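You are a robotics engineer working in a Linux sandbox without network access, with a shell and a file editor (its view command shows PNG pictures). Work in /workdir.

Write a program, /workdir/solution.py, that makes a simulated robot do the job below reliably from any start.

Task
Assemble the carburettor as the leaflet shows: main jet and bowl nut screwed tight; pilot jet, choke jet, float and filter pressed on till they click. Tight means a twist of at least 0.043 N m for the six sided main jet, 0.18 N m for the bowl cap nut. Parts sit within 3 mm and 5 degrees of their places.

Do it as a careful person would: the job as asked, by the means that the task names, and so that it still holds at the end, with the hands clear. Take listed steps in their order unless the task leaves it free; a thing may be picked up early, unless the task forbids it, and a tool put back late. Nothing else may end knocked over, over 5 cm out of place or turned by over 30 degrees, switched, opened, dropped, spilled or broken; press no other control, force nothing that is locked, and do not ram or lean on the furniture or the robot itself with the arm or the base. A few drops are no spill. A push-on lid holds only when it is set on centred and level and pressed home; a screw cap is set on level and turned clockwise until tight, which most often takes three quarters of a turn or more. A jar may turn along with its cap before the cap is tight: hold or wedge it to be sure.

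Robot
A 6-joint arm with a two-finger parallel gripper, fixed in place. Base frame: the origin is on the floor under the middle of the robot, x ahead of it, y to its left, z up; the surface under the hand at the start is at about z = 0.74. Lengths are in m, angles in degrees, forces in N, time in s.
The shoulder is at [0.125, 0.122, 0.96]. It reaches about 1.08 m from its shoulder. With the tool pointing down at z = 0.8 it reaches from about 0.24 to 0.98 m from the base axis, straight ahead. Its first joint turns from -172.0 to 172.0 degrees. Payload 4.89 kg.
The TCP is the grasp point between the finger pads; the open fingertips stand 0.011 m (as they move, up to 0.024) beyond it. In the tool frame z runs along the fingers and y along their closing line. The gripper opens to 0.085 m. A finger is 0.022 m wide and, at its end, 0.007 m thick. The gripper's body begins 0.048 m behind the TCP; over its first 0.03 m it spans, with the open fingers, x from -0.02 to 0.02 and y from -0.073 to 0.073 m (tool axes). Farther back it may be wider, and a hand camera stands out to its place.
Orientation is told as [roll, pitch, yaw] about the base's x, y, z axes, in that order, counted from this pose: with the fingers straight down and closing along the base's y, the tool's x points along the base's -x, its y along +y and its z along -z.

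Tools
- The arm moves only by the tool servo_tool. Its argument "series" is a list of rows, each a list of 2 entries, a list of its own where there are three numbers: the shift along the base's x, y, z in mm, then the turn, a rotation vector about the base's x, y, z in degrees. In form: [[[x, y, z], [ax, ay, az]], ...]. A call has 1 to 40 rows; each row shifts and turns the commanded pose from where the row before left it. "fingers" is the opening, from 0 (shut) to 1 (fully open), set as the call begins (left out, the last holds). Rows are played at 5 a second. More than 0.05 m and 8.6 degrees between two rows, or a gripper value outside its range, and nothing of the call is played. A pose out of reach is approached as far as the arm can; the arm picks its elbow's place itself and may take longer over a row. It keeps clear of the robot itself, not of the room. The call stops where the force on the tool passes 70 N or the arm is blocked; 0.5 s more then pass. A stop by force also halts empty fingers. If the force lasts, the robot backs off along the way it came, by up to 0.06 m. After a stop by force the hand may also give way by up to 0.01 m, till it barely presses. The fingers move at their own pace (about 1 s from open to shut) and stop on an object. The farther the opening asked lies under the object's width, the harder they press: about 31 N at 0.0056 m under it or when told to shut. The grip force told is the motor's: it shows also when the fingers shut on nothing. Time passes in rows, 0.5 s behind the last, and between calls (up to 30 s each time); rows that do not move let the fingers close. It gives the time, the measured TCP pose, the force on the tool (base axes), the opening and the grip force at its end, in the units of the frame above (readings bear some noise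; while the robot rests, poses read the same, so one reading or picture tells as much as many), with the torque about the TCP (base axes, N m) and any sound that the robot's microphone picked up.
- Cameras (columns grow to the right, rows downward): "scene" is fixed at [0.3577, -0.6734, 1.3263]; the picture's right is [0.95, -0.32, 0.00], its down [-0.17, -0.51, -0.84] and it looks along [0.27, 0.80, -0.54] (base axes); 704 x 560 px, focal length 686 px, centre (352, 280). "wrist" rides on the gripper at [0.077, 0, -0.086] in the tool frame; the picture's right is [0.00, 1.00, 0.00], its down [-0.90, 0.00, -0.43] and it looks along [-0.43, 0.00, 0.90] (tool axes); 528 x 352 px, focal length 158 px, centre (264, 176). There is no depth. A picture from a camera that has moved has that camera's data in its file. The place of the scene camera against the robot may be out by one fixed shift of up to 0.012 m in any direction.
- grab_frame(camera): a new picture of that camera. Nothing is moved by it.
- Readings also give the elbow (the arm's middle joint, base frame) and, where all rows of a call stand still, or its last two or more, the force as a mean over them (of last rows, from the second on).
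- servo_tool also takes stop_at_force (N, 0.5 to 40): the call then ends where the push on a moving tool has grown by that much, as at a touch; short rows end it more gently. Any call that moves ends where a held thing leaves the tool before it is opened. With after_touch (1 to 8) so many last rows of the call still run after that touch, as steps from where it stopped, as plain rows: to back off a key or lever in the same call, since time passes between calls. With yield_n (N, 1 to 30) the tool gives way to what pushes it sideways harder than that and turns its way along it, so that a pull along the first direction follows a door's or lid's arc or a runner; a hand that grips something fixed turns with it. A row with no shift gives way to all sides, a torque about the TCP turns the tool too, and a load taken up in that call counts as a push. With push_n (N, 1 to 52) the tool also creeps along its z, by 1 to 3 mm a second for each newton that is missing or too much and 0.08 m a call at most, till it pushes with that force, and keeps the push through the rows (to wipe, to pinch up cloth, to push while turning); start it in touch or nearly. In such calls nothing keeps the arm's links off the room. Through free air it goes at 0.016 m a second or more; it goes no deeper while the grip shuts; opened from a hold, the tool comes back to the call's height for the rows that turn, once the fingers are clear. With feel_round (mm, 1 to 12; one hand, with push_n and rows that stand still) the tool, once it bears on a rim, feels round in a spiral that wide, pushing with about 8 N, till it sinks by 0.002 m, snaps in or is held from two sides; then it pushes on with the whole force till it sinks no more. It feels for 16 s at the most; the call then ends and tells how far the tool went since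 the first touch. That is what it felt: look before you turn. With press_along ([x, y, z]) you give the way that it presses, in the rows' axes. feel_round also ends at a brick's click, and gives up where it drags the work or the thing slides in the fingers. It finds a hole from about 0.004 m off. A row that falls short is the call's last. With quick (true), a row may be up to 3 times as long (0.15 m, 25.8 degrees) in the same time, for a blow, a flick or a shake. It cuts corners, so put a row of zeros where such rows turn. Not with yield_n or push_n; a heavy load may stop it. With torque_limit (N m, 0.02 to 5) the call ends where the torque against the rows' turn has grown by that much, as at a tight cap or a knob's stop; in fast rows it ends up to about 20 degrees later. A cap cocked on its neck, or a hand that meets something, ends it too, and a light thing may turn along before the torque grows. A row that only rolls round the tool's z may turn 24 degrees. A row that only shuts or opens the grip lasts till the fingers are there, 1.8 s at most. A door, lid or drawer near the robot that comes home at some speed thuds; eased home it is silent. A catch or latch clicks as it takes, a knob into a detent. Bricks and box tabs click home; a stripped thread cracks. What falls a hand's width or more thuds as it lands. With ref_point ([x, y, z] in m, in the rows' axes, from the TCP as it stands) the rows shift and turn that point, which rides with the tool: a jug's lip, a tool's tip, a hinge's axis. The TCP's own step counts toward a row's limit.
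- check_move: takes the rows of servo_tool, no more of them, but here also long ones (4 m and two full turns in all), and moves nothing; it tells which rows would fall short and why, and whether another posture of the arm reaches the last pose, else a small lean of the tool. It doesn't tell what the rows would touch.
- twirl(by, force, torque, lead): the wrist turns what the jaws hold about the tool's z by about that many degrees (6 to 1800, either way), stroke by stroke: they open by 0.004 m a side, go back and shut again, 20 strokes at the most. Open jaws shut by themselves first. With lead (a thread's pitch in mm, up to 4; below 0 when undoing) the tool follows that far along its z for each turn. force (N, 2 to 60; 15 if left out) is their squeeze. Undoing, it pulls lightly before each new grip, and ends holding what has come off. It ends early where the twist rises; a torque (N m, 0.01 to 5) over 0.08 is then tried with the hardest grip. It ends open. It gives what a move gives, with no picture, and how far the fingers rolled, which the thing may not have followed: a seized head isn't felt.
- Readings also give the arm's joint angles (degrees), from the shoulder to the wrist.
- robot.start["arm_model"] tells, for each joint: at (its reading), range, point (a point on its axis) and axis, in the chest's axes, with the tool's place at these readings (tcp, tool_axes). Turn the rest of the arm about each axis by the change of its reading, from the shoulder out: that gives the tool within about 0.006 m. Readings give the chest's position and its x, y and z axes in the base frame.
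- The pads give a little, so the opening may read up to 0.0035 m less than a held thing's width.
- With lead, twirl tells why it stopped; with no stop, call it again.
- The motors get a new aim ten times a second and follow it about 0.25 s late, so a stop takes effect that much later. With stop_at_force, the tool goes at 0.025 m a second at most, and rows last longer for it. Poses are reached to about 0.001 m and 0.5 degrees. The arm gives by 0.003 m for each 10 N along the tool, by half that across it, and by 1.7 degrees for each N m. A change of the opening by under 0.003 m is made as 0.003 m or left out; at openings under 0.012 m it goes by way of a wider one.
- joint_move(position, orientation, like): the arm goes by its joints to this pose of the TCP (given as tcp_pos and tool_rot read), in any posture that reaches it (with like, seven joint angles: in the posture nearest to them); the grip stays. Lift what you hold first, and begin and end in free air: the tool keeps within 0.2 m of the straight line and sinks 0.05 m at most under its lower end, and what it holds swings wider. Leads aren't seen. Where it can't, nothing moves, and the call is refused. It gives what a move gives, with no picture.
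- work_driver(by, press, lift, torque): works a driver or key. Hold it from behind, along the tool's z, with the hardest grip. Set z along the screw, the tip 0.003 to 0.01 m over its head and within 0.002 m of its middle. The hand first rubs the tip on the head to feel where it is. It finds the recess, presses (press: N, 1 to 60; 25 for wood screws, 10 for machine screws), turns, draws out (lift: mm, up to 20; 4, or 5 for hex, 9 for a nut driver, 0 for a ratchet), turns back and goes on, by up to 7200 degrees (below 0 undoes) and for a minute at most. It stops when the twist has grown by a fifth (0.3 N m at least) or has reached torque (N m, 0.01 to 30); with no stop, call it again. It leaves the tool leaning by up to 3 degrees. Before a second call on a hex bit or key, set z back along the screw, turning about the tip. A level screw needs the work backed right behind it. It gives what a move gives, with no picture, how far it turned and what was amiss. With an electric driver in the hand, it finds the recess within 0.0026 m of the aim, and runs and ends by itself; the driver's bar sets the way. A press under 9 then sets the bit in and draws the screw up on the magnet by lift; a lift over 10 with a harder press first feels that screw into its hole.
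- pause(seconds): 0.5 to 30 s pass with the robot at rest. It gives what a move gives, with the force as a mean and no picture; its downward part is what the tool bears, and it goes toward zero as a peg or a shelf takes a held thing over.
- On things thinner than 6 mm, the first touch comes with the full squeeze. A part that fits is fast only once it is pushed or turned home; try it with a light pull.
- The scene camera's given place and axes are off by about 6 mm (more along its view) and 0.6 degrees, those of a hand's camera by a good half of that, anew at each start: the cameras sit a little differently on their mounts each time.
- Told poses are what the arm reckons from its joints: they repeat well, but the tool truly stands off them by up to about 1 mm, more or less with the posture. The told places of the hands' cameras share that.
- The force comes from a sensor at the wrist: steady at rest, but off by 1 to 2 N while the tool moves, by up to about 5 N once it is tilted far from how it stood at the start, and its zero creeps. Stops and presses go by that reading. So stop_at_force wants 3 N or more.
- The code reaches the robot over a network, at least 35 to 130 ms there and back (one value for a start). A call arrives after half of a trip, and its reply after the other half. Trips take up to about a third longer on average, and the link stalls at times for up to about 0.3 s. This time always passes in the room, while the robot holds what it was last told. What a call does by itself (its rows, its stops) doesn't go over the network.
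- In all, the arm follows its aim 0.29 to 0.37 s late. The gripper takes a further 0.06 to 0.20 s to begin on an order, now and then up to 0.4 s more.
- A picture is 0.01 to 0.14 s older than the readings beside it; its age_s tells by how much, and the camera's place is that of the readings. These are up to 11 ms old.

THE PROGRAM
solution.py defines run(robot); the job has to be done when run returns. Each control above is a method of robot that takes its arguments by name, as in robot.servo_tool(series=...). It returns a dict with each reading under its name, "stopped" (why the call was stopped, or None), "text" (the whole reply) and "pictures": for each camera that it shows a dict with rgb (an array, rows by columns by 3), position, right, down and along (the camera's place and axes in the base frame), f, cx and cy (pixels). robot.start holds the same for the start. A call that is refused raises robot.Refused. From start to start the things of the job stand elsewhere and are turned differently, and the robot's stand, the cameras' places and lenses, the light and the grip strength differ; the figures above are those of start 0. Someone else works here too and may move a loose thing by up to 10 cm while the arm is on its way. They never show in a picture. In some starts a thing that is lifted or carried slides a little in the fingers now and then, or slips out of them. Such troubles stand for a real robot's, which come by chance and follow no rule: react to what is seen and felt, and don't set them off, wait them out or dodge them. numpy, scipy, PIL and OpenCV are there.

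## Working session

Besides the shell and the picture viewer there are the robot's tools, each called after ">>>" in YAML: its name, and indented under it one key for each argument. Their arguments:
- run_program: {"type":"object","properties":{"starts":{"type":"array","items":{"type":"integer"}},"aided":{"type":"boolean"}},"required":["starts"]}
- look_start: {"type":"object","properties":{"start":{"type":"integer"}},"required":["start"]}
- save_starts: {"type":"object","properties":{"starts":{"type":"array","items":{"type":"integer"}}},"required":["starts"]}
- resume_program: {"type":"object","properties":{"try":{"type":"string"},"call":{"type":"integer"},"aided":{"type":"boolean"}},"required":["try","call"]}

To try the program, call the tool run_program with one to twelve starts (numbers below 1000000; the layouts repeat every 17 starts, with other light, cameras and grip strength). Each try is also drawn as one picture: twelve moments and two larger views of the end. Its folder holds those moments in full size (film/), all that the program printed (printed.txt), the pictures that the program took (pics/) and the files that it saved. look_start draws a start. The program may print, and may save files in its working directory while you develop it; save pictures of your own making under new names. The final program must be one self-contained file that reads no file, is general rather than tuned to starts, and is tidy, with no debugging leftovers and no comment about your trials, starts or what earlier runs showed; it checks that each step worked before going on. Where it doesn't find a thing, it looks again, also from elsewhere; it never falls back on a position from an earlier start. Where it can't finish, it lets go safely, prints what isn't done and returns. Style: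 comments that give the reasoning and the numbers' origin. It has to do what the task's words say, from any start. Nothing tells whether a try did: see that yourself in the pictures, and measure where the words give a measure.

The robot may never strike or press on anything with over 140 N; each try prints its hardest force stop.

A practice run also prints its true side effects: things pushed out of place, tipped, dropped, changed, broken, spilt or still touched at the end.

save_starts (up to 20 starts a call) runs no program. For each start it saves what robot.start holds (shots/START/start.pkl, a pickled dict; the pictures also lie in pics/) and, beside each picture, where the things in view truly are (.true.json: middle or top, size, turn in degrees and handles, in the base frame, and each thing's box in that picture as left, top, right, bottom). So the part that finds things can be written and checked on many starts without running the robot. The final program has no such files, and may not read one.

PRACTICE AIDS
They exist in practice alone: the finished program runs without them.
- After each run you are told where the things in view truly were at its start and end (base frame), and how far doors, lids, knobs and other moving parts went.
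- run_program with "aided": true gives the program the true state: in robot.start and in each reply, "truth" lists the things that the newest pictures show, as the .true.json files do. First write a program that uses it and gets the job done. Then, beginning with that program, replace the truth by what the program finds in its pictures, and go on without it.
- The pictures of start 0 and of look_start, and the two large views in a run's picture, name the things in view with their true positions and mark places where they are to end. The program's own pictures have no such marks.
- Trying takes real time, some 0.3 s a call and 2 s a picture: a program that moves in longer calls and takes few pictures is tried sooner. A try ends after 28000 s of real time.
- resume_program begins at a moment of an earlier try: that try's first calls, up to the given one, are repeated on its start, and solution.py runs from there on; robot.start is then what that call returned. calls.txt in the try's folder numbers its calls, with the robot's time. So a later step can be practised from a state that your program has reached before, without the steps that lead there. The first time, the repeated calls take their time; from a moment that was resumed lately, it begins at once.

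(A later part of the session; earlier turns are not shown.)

```bash
cd /workdir && ls && wc -l src/*.py && cat final.sh build.sh
```

```text
build.sh
dev
final.sh
pics
runs
shots
solution.py
src
start0
v
   179 src/a_geom.py
    86 src/b_models.py
   161 src/c_arm.py
    91 src/d_hand.py
   333 src/e_vision.py
   281 src/f_find.py
   324 src/g_world.py
   250 src/h_plan.py
   411 src/i_job.py
    53 src/j_dev.py
  2169 total
#!/bin/bash
# final.sh: the program without development lines
cd /workdir; cat src/[a-i]_*.py | grep -v '# DEV$' > solution.py; python3 -c "import ast;ast.parse(open('solution.py').read())"; grep -n 'DEV\|log(' solution.py | grep -v np.log; wc -l solution.py
#!/bin/bash
# build.sh [extra files]: concatenates the modules into solution.py
cd /workdir; cat "$@" > solution.py; python3 -c "import ast;ast.parse(open('solution.py').read())"
```

```bash
cd /workdir && cat src/a_geom.py src/b_models.py
```

```text
from contextlib import suppress
from functools import cache
from itertools import islice, product
from typing import NamedTuple

import cv2
import numpy as np
from scipy import ndimage
from scipy.spatial import ConvexHull, cKDTree
from scipy.spatial.transform import Rotation

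# ---------------------------------------------------------------------------
# Poses: 4 x 4 matrices, lengths in mm, angles in degrees.
# ---------------------------------------------------------------------------

def shift(x=0.0, y=0.0, z=0.0):
    T = np.eye(4)
    T[:3, 3] = x, y, z
    return T


def turn(x=0.0, y=0.0, z=0.0):
    """Rotation by the rotation vector (x, y, z)."""
    T = np.eye(4)
    T[:3, :3] = Rotation.from_rotvec([x, y, z], degrees=True).as_matrix()
    return T


def twist(v):
    """Pose from six numbers: a shift and a rotation vector."""
    return shift(*v[:3]) @ turn(*v[3:6])


def rotvec(T):
    return Rotation.from_matrix(T[:3, :3]).as_rotvec(degrees=True)


def inv(T):
    out = np.eye(4)
    out[:3, :3] = T[:3, :3].T
    out[:3, 3] = -T[:3, :3].T @ T[:3, 3]
    return out


def apply(T, points):
    return np.asarray(points, float) @ T[:3, :3].T + T[:3, 3]


def heading(v):
    return np.degrees(np.arctan2(v[1], v[0]))


def wrap(angle, period=360.0):
    return (angle + period / 2) % period - period / 2


def norm(v):
    return np.linalg.norm(v, axis=-1)


# ---------------------------------------------------------------------------
# Shapes: every thing is a union of convex solids, each with a colour.
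# ---------------------------------------------------------------------------

def box(x0, x1, y0, y1, z0, z1):
    return np.array([(x, y, z) for x in (x0, x1) for y in (y0, y1) for z in (z0, z1)], float)


def lathe(profile, x=0.0, y=0.0, sides=24):
    """Corners of an upright round (or six-sided) solid; profile is [(radius, z), ...]."""
    a = np.arange(sides) * 2 * np.pi / sides
    return np.vstack([np.c_[x + r * np.cos(a), y + r * np.sin(a), np.full(sides, z)]
                      for r, z in profile])


def rod(r, z0, z1, x=0.0, y=0.0, sides=24):
    return lathe([(r, z0), (r, z1)], x, y, sides)


def outline(hx, hy, r, steps=5):
    """Corners of a rectangle with half sides hx, hy and corner radius r."""
    a = np.linspace(0, np.pi / 2, steps)
    quarter = np.c_[hx - r + r * np.cos(a), hy - r + r * np.sin(a)]
    return np.vstack([quarter, quarter[::-1] * (-1, 1), -quarter, quarter[::-1] * (1, -1)])


def slab(corners, z0, z1):
    return np.vstack([np.c_[corners, np.full(len(corners), z)] for z in (z0, z1)])


def ring(outer, inner, z0, z1):
    """A flat ring between two outlines, cut into convex pieces."""
    return [slab(np.array([outer[i - 1], outer[i], inner[i], inner[i - 1]]), z0, z1)
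            for i in range(len(outer))]


class Shape:
    """Solids [(colour, corners), ...] with sample points along their edges."""

    def __init__(self, solids, spacing=1.0):
        self.solids, self.spacing = solids, spacing
        self.corners = np.vstack([c for _, c in solids])
        self.middle = (self.corners.min(0) + self.corners.max(0)) / 2
        self.radius = norm(self.corners - self.middle).max()
        stops = np.cumsum([len(c) for _, c in solids])
        self.spans = [slice(stop - len(c), stop) for stop, (_, c) in zip(stops, solids)]
        self.centres = np.array([c.mean(0) for _, c in solids])
        planes, ends, normals, base = [], [], [], 0
        for _, corners in solids:
            hull = ConvexHull(corners)
            planes.append(np.unique(hull.equations.round(5), axis=0))
            for i, (simplex, neighbours) in enumerate(zip(hull.simplices, hull.neighbors)):
                for m, j in enumerate(neighbours):
                    n1, n2 = hull.equations[i, :3], hull.equations[j, :3]
                    if j > i and n1 @ n2 < 0.9999:
                        ends.append(base + np.delete(simplex, m))
                        normals.append((n1, n2))
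            base += len(corners)
        self.first_plane = np.cumsum([0] + [len(p) for p in planes[:-1]])
        self.planes = np.vstack(planes)
        ends = np.array(ends)
        length = norm(self.corners[ends[:, 1]] - self.corners[ends[:, 0]])
        count = np.maximum(np.round(length / spacing), 1).astype(int)
        edge = np.repeat(np.arange(len(ends)), count)
        part = np.concatenate([(np.arange(n) + 0.5) / n for n in count])
        a, b = self.corners[ends[edge, 0]], self.corners[ends[edge, 1]]
        points = a + part[:, None] * (b - a)
        n1, n2 = np.array(normals)[edge].transpose(1, 0, 2)
        # A seam where two solids meet flush shows no edge.
        sharp = (n1 * n2).sum(1) < 0.8
        covered = (self.contains(points + 0.03 * n1 - 0.03 * n2)
                   | self.contains(points + 0.03 * n2 - 0.03 * n1))
        real = ~(sharp & covered & ~self.contains(points + 0.03 * (n1 + n2)))
        self.points, self.n1, self.n2, self.sharp = points[real], n1[real], n2[real], sharp[real]
        self.tangents = ((b - a) / length[edge, None])[real]

    def back_to_front(self, eye):
        return np.argsort(self.centres @ (eye - self.middle))

    def distances(self, points):
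        """Signed distance of the points to each solid (too small beside its corners)."""
        return np.maximum.reduceat(points @ self.planes[:, :3].T + self.planes[:, 3],
                                   self.first_plane, axis=1)

    def contains(self, points):
        return self.distances(points).min(1) < 0

    def skin(self, spacing):
        """Points spread over the outer faces."""
        points = []
        for _, corners in self.solids:
            for a, b, c in corners[ConvexHull(corners).simplices]:
                n = int(max(norm(np.array([b - a, c - a, c - b]))) / spacing) + 1
                u, v = np.mgrid[:n + 1, :n + 1].reshape(2, -1, 1) / n
                points.append((a + u * (b - a) + v * (c - a))[(u + v)[:, 0] < 1.001])
        points = np.vstack(points)
        points = points[np.unique((points / spacing).round(), axis=0, return_index=True)[1]]
        return np.vstack([self.corners, points[self.distances(points).min(1) > -0.2]])

    def hides(self, points, eye):
        """Which points are hidden from the eye by one of the solids."""
        rays = eye - points
        rays /= norm(rays)[:, None]
        # The ray starts 0.4 mm out, and the solids are shrunk by 0.03 mm, so that
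        # an edge isn't hidden by its own faces.
        height = (points + 0.4 * rays) @ self.planes[:, :3].T + self.planes[:, 3] + 0.03
        slope = rays @ self.planes[:, :3].T
        cross = -height / np.where(np.abs(slope) < 1e-9, 1e-9, slope)
        entering = slope <= -1e-9
        enter = np.maximum.reduceat(np.where(entering, cross, 0.0), self.first_plane, axis=1)
        leave = np.minimum.reduceat(np.where(entering, 1e9, cross), self.first_plane, axis=1)
        return (np.maximum(enter, 0) < leave).any(1)

    def seen_edges(self, eye):
        """Indices of the edge samples that show from the eye (in the shape's frame)."""
        rays = eye - self.points
        front1, front2 = (rays * self.n1).sum(1) > 0, (rays * self.n2).sum(1) > 0
        index = np.flatnonzero((front1 != front2) | (front1 & self.sharp))
        return index[~self.hides(self.points[index], eye)]


# ---------------------------------------------------------------------------
# The things. Sizes are measured from camera pictures, to about 0.2 mm.
# A part's z runs along its axis as assembled, from its lower end up.
# ---------------------------------------------------------------------------

TABLE = 740.0  # as told; measured anew from the body


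def along_y(corners, z):
    return apply(shift(z=z) @ turn(x=-90), corners)


def along_x(corners, y, z):
    return apply(shift(y=y, z=z) @ turn(y=90), corners)


def body_solids():
    """Origin on the table under the tower; x points to the forks and the leaflet."""
    solids = [('red', box(-49.7, 49.7, -64.8, 64.8, 0, 6)),
              ('grey', rod(15.5, 6, 60)),
              ('grey', slab(outline(33.1, 29.1, 6), 75, 80)),
              ('grey', slab(outline(29.6, 25.6, 3.1), 80, 84)),
              ('grey', box(-22, 22, -20, 20, 60, 75)),
              ('grey', box(19.2, 33.2, -57.5, -20, 68, 73)),
              ('brass', rod(2.55, 73, 85.5, 26.1, -50.5)),
              ('grey', along_y(rod(24.1, 33, 54.3, sides=40), 51.8)),
              ('grey', along_y(lathe([(17.4, 27), (24.1, 33)], sides=40), 51.8)),
              ('grey', along_y(rod(17.4, -51.6, 33, sides=40), 51.8)),
              ('brass', along_x(rod(5, -39, -35, sides=6), 0, 51.8)),
              ('black', along_x(rod(3, -35, -26), 0, 51.8)),
              ('grey', along_x(rod(4.7, -26, -10), 0, 51.8))]
    solids += [('steel', rod(5.5, 6, 10, x, y, 6)) for x in (-39.2, 39.2) for y in (-54.1, 54.1)]
    # Choke socket, pilot socket, tower and needle seat, each with its dark bore.
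    for colour, x, y, r, bore, top in (('grey', -21, -13, 6, 3.4, 93), ('grey', -21, 13, 5.25, 2.55, 92.7),
                                       ('grey', 0, 0, 7, 4.8, 118), ('brass', 16, 0, 5, 2.85, 92)):
        solids += [(colour, rod(r, 84, top, x, y)), ('black', rod(bore, top - 1, top + 0.1, x, y))]
    for y in (-17, 17):
        solids += [('grey', box(x0, x1, y - 1.9, y + 1.9, z0, z1)) for x0, x1, z0, z1 in
                   ((20.5, 28.5, 84, 98.9), (20.5, 22.65, 98.9, 104.4), (26.35, 28.5, 98.9, 104.4))]
    return solids


def float_solids():
    """Two black lobes, joined by a brass plate to the steel hinge pin."""
    solids = []
    for side in (-1, 1):
        middle = (side * 15.85, -5.35)
        solids.append(('black', np.vstack([slab(outline(6.45, 15.15, 2, 3) + middle, 1.2, 17.4),
                                           slab(outline(5.25, 13.95, 1, 3) + middle, 0, 18.6)])))
    return solids + [('steel', along_x(rod(1.5, -20, 20, sides=16), 17.6, 12.2)),
                     ('brass', box(-12.3, 12.3, 4.7, 17.6, 11.7, 12.7))]


def circle(r):
    return rod(r, 0, 1)[:24, :2]


SHAPES = {name: Shape(solids, spacing) for name, spacing, solids in (
    ('body', 1.5, body_solids()),
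    ('choke jet', 0.8, [('steel', lathe([(2.1, 0), (2.6, 0.5), (2.6, 8.2)])), ('green', rod(4.9, 8.2, 19))]),
    ('pilot jet', 0.8, [('brass', lathe([(1.35, 0), (1.85, 0.5), (1.85, 8)])), ('brass', rod(3.9, 8, 19))]),
    ('needle', 0.8, [('pink', lathe([(1, 0), (2.2, 3)])), ('steel', lathe([(2.5, 3), (2.5, 15.1), (2.1, 15.5)]))]),
    ('tube', 0.8, [('brass', rod(3.4, 0, 26)), ('brass', rod(5.5, 26, 32)), ('brass', rod(2.6, 31, 32.1))]),
    ('main jet', 0.8, [('brass', lathe([(2.1, 0), (2.5, 0.4), (2.5, 4.7)])),
                       ('brass', apply(turn(z=30), rod(5.15, 4.7, 12.6, sides=6)))]),
    ('float', 1.0, float_solids()),
    ('gasket', 1.5, [('orange', c) for c in ring(outline(30.1, 34, 7), outline(26.1, 30, 3), 0, 1.5)]),
    ('bowl', 1.5, [('grey', c) for c in ring(outline(29.1, 33.2, 6.2, 3), outline(26.3, 30.4, 3.4, 3), 0, 28.5)]
     + [('grey', slab(outline(29.1, 33.2, 6.2, 3), 28.5, 31)), ('black', rod(7.2, 30, 31.1)),
        ('black', slab(outline(26.4, 30.5, 3.4, 3), 28.4, 29)), ('black', rod(7.2, 28.2, 28.4))]),
    ('washer', 1.0, [('red', c) for c in ring(circle(12.1), circle(7.35), 0, 2)]),
    ('nut', 1.0, [('brass', apply(turn(z=30), lathe([(12.7, 0), (12.7, 21.1), (11.3, 23)], sides=6))),
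                  ('brass', rod(7.1, -0.1, 1))]),
    ('filter', 1.0, [('black', rod(6.3, 0, 15.2)), ('white', rod(3, 42, 52)),
                     ('cream', lathe([(9, 15.2), (11, 17.2), (11, 40), (9, 42)]))]),
    ('jet block', 4.0, [('wood', box(-70, 70, -50, 50, 0, 10)), ('wood', box(43, 47, 9, 41, 10, 17))]),
    ('ribbed board', 3.0, [('wood', box(-45, 45, -20, 20, 0, 6)), ('wood', box(-45, 45, -16, -8, 6, 14)),
                           ('wood', box(-45, 45, 8, 16, 6, 14))]),
    ('peg block', 3.0, [('wood', box(-25, 25, -25, 25, 0, 10)), ('wood', rod(2.5, 10, 17))]),
    ('fuse block', 4.0, [('pine', box(-65, 65, -55, 55, 0, 16)), ('pine', box(-48, 48, -38, 38, 16, 24))]),
    ('leaflet', 8.0, [('white', np.array([(x, y, z) for x, z in ((0, 0), (193, 0), (193, 265))
                                          for y in (-210, 210)], float))]),
)}
SHAPES['other leaflet'] = SHAPES['leaflet']
```

```bash
cd /workdir && cat src/c_arm.py src/d_hand.py
```

```text
# ---------------------------------------------------------------------------
# The arm.
# ---------------------------------------------------------------------------

DOWN = np.diag([-1.0, 1.0, -1.0, 1.0])   # tool axes at roll, pitch, yaw = 0
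FULL_OPENING = 85.0
ROW_SHIFT, ROW_TURN, ROWS = 45.0, 8.2, 40  # just under servo_tool's limits
STILL = [[0.0, 0.0, 0.0], [0.0, 0.0, 0.0]]


class Trouble(Exception):
    """A step didn't work out; the message says what was seen or felt."""


class Slipped(Trouble):
    """The held part has left the fingers."""


class Missing(Trouble):
    """The part was let go at its seat, but isn't in it."""


class Lost(Trouble):
    """The part is nowhere to be seen."""


def raised(T, by):
    return shift(z=by) @ T


def fingertip(opening):
    """How far the fingertips stand beyond the TCP: they swing on 57 mm links."""
    return np.sqrt(57.15 ** 2 - (opening / 2 - 6.3) ** 2) - 32.8


def lean_and_yaw(T):
    """Splits an orientation into a yaw about the vertical and a lean away from it."""
    axis = np.cross((0, 0, -1), T[:3, 2])
    lean = axis / max(norm(axis), 1e-9) * np.degrees(np.arctan2(norm(axis), -T[2, 2]))
    return lean, heading((turn(*-lean) @ T @ DOWN)[:3, 0])


class Arm:
    """Moves the tool by poses. `aim` is the commanded pose, `pose` the measured one."""

    def __init__(self, robot):
        self.robot = robot
        self.opening = FULL_OPENING
        self.clicks = 0
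        self.read(robot.start)
        self.aim = self.pose
        model = robot.start['arm_model']
        chest = np.array(robot.start['chest position']) * 1000
        point, axis = chest + np.array(model['point']) * 1000, np.array(model['axis'])

        def across(a, b):
            return norm(np.cross(point[a] - point[b], axis[1]))

        self.base = point[0]
        self.upper_arm, self.forearm = across(1, 3), across(3, 4)
        self.side_offset = (point[6] - point[0]) @ axis[1]
        self.wrist_link = (point[5] - point[6]) @ axis[5]
        self.hand_length = (chest + np.array(model['tcp']) * 1000 - point[5]) @ axis[6]

    def read(self, reply):
        self.pose = shift(*np.array(reply['tcp_pos']) * 1000)
        self.pose[:3, :3] = (Rotation.from_euler('xyz', reply['tool_rot'], degrees=True).as_matrix()
                             @ DOWN[:3, :3])
        self.width = reply['gripper_width'] * 1000
        self.force = np.array(reply['contact_force'])
        self.clicks += 'snap' in str(reply.get('heard'))
        self.reply = reply
        return reply

    def posture(self, T):
        """First joint, last joint, stretch (0 to 1) and the wrist's centres for a tool pose."""
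        wrist = T[:3, 3] - self.hand_length * T[:3, 2]
        out = wrist - self.base
        swing = heading(out) - np.degrees(np.arcsin(min(self.side_offset / norm(out[:2]), 1)))
        side = turn(z=swing)[:3, 1]
        link = np.cross(side, T[:3, 2])
        link /= norm(link)
        roll = np.degrees(np.arctan2(np.cross(link, T[:3, 0]) @ T[:3, 2], link @ T[:3, 0]))
        knee = wrist + self.wrist_link * link
        forearm_end = knee - self.side_offset * side
        stretch = norm(forearm_end - self.base) / (self.upper_arm + self.forearm)
        return swing, roll, stretch, np.array([wrist, knee, forearm_end])

    def between(self, A, B, step=ROW_SHIFT):
        """Poses on the straight way from A to B, yawing round the way that the last joint allows."""
        (lean_a, yaw_a), (lean_b, yaw_b) = lean_and_yaw(A), lean_and_yaw(B)
        change = np.subtract(self.posture(B)[:2], self.posture(A)[:2])
        by_joints = change[0] - change[1]
        yaw = by_joints + wrap(yaw_b - yaw_a - by_joints)
        way, lean = B[:3, 3] - A[:3, 3], lean_b - lean_a
        n = int(max(norm(way) / step, (abs(yaw) + norm(lean)) / ROW_TURN)) + 1
        return [shift(*A[:3, 3] + s * way) @ turn(*lean_a + s * lean) @ turn(z=yaw_a + s * yaw) @ DOWN
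                for s in np.arange(1, n + 1) / n]

    def rows(self, poses):
        return [[(B[:3, 3] - A[:3, 3]).tolist(), rotvec(B @ inv(A)).tolist()]
                for A, B in zip([self.aim] + poses, poses)]

    def servo(self, rows, **options):
        return self.read(self.robot.servo_tool(series=rows, fingers=self.opening / FULL_OPENING, **options))

    def lag(self, T):
        """How much farther the tool is from T than the arm's give under its load explains."""
        return max(norm((T - self.pose)[:3, 3]), norm(rotvec(T @ inv(self.pose)))) - 0.6 * norm(self.force)

    def move(self, *stops, step=ROW_SHIFT, rest=1, **options):
        """Goes through the stops in straight lines. Returns why it was stopped, or None."""
        poses = []
        for A, B in zip((self.aim,) + stops, stops):
            poses += self.between(A, B, step)
        poses += [poses[-1]] * rest
        for i in range(0, len(poses), ROWS):
            part = poses[i:i + ROWS]
            stopped = self.servo(self.rows(part), **options)['stopped']
            # After a long swing, the arm may need a moment more. What is left then is rounding.
            late = not stopped and self.lag(part[-1]) > 2
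            if late:
                stopped = self.servo([STILL] * 5)['stopped'] or self.lag(part[-1]) > 6 and 'the arm fell short'
                log('LAG', inv(part[-1]) @ self.pose, self.force, stopped)  # DEV
            self.aim = self.pose if stopped or late else part[-1]
            if stopped and 'left the tool' in stopped:
                raise Slipped('it slipped out of the fingers')
            if stopped:
                return stopped
        return None

    def lower(self, z, force, step):
        """Goes straight down to the height z in steps of that length, or till it pushes with that force."""
        return self.move(raised(self.aim, z - self.aim[2, 3]), step=step, stop_at_force=force)

    def grip(self, opening):
        self.opening = opening
        return self.servo([STILL])

    def settle(self, T):
        """Takes out what the pose is off by. The arm's aim goes in steps of 1 mm and 0.5 degrees."""
        for _ in range(2):
            self.aim = self.pose
            if np.abs(T - self.pose)[:3, 3].max() < 0.55 and norm(rotvec(T @ inv(self.pose))) < 0.6:
                break
            self.move(T, rest=2)
        self.aim = self.pose

    def point(self, T, tip):
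        """Settles at T, then leans the tool by up to 1.5 degrees till the tip (a point in the tool's
        frame) stands over its place to 0.2 mm: finer than a shift can do."""
        self.settle(T)
        for _ in range(3):
            lever = self.pose[:3, :3] @ tip
            miss = (apply(T, tip) - apply(self.pose, tip)) * (1, 1, 0)
            lean = np.degrees(np.cross(lever * (0, 0, 1), miss)) / lever[2] ** 2
            if norm(miss) < 0.2 or norm(lean) < 0.3 or norm(rotvec(turn(*lean) @ self.pose @ inv(T))) > 1.5:
                break
            self.move(shift(*self.aim[:3, 3]) @ turn(*lean) @ shift(*-self.aim[:3, 3]) @ self.aim, rest=2)


# ---------------------------------------------------------------------------
# Room for the hand.
# ---------------------------------------------------------------------------

def hand_boxes(opening):
    """Boxes round the hand in the tool frame: (x0, x1, y0, y1, z0, z1, wanted gap).

    With a pair of openings, they hold the fingers all the way between the two.
    """
    face, wide = np.min(opening) / 2, np.max(opening) / 2
    tip, short = fingertip(2 * face), fingertip(2 * wide)
    finger = [(-11, 11, face, wide + 7, short - 38, tip, 0.0),               # pad
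              (-7.5, 7.5, face, wide + 13.5, short - 40, tip - 6, 0.0),      # its backing
              (-14, 14, face, wide + 32, short - 66, tip - 39, 1.0),         # knuckle
              (-20, 20, 0, max(wide + 32, 62), -100, tip - 62, 2.0)]         # links
    return np.array(finger + [(x0, x1, -y1, -y0, z0, z1, gap) for x0, x1, y0, y1, z0, z1, gap in finger]
                    + [(-40, 40, -40, 40, -200, -75, 3.0),               # gripper body and flange
                       (-56, -35, -18, 18, -122, -84, 3.0),              # its plug
                       (35, 75, -10, 10, -132, -100, 3.0),               # camera stalk
                       (70, 88, -14, 14, -118, -84, 3.0),                # camera
                       (65, 99, -14, 14, -108, -88, 3.0)], float)


WRIST_RADIUS = 85.0   # holds each wrist joint's housing, with a gap

# Spacing of the points that stand for a thing, and the gap to keep from it.
# The leaflet stands loose and is placed least exactly.
OBSTACLES = {'leaflet': (9.0, 12.0), 'other leaflet': (9.0, 12.0),
             'fuse block': (6.0, 5.0), 'jet block': (4.0, 1.0),
             'ribbed board': (3.0, 1.0), 'peg block': (3.0, 1.0), 'bowl': (3.0, 0.5), 'body': (2.5, 0.0)}
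SKINS = {name: shape.skin(OBSTACLES.get(name, (2.0,))[0]) for name, shape in SHAPES.items()}


class Room:
    """Tells the room round the hand (mm, 15 at most) among things at the given poses.

    A plan keeps a reserve from the arm's limits, for what a last look may change in it.
    """

    def __init__(self, arm, table, poses, failed=(), reserve=6):
        self.arm, self.table, self.failed, self.reserve = arm, table, failed, reserve
        self.clouds = [apply(pose, SKINS[name]) for name, pose in poses.items()]
        self.gaps = [OBSTACLES.get(name, (0, 0.5))[1] for name in poses]
        self.middles = np.array([apply(pose, SHAPES[name].middle) for name, pose in poses.items()]).reshape(-1, 3)
        self.radii = np.array([SHAPES[name].radius for name in poses])

    def __call__(self, T, opening, load=None, floor=np.inf):
        """`load`: corners of a held part in the tool frame. `floor`: a level that the fingers may touch."""
        _, roll, stretch, joints = self.arm.posture(T)
        # The last joint ends near 170 degrees; nearer than 194 mm the wrist meets the arm's own stand.
        if min(168 - abs(roll), 500 * (0.982 - stretch), norm(joints[:, :2] - self.arm.base[:2]).min() - 194) < self.reserve:
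            return -99.0
        boxes = hand_boxes(opening)
        if load is not None:
            boxes = np.vstack([boxes, np.r_[np.c_[load.min(0), load.max(0)].ravel(), 0]])
        middle, half = (boxes[:, 1:6:2] + boxes[:, 0:6:2]) / 2, (boxes[:, 1:6:2] - boxes[:, 0:6:2]) / 2
        bottom = apply(T, middle)[:, 2] - half @ np.abs(T[2, :3]) - boxes[:, 6]
        grazing = (boxes[:, 6] == 0) & (bottom > floor - 1)

        def distances(points):
            out = np.abs(points[:, None] - middle) - half
            excused = np.outer(points @ T[2, :3] + T[2, 3] < floor + 0.8, grazing)
            return (norm(np.maximum(out, 0)) + np.minimum(out.max(2), 0) - boxes[:, 6] + 15 * excused).min(1)

        least = min(15.0, bottom[~grazing].min() - self.table, joints[:, 2].min() - WRIST_RADIUS - self.table)
        low, high = (middle - half).min(0) - 27, (middle + half).max(0) + 27
        near_hand = distances(apply(inv(T), self.middles)) < self.radii + 27
        for cloud, gap, centre, radius, near in zip(self.clouds, self.gaps, self.middles, self.radii, near_hand):
            for joint in joints[norm(joints - centre) < radius + WRIST_RADIUS + 27]:
                least = min(least, norm(cloud - joint).min() - gap - WRIST_RADIUS)
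            if near:
                local = apply(inv(T), cloud)
                local = local[((local > low) & (local < high)).all(1)]
                if len(local):
                    least = min(least, distances(local).min() - gap)
        return least

    def from_above(self, T, opening, wanted=15.0, floor=np.inf):
        """The least room on the way straight down to T; gives up where it's less than `wanted`."""
        least = self(T, opening, floor=floor)
        for height in (8, 20, 40, 70, 110):
            if least < wanted:
                break
            least = min(least, self(raised(T, height), opening, floor=floor))
        # A pose that has failed before comes last.
        for U in self.failed:
            if norm((T - U)[:3, 3]) < 6 and norm(rotvec(T @ inv(U))) < 20:
                least = min(least, 0.4 * min(least, 2))
        return least
```

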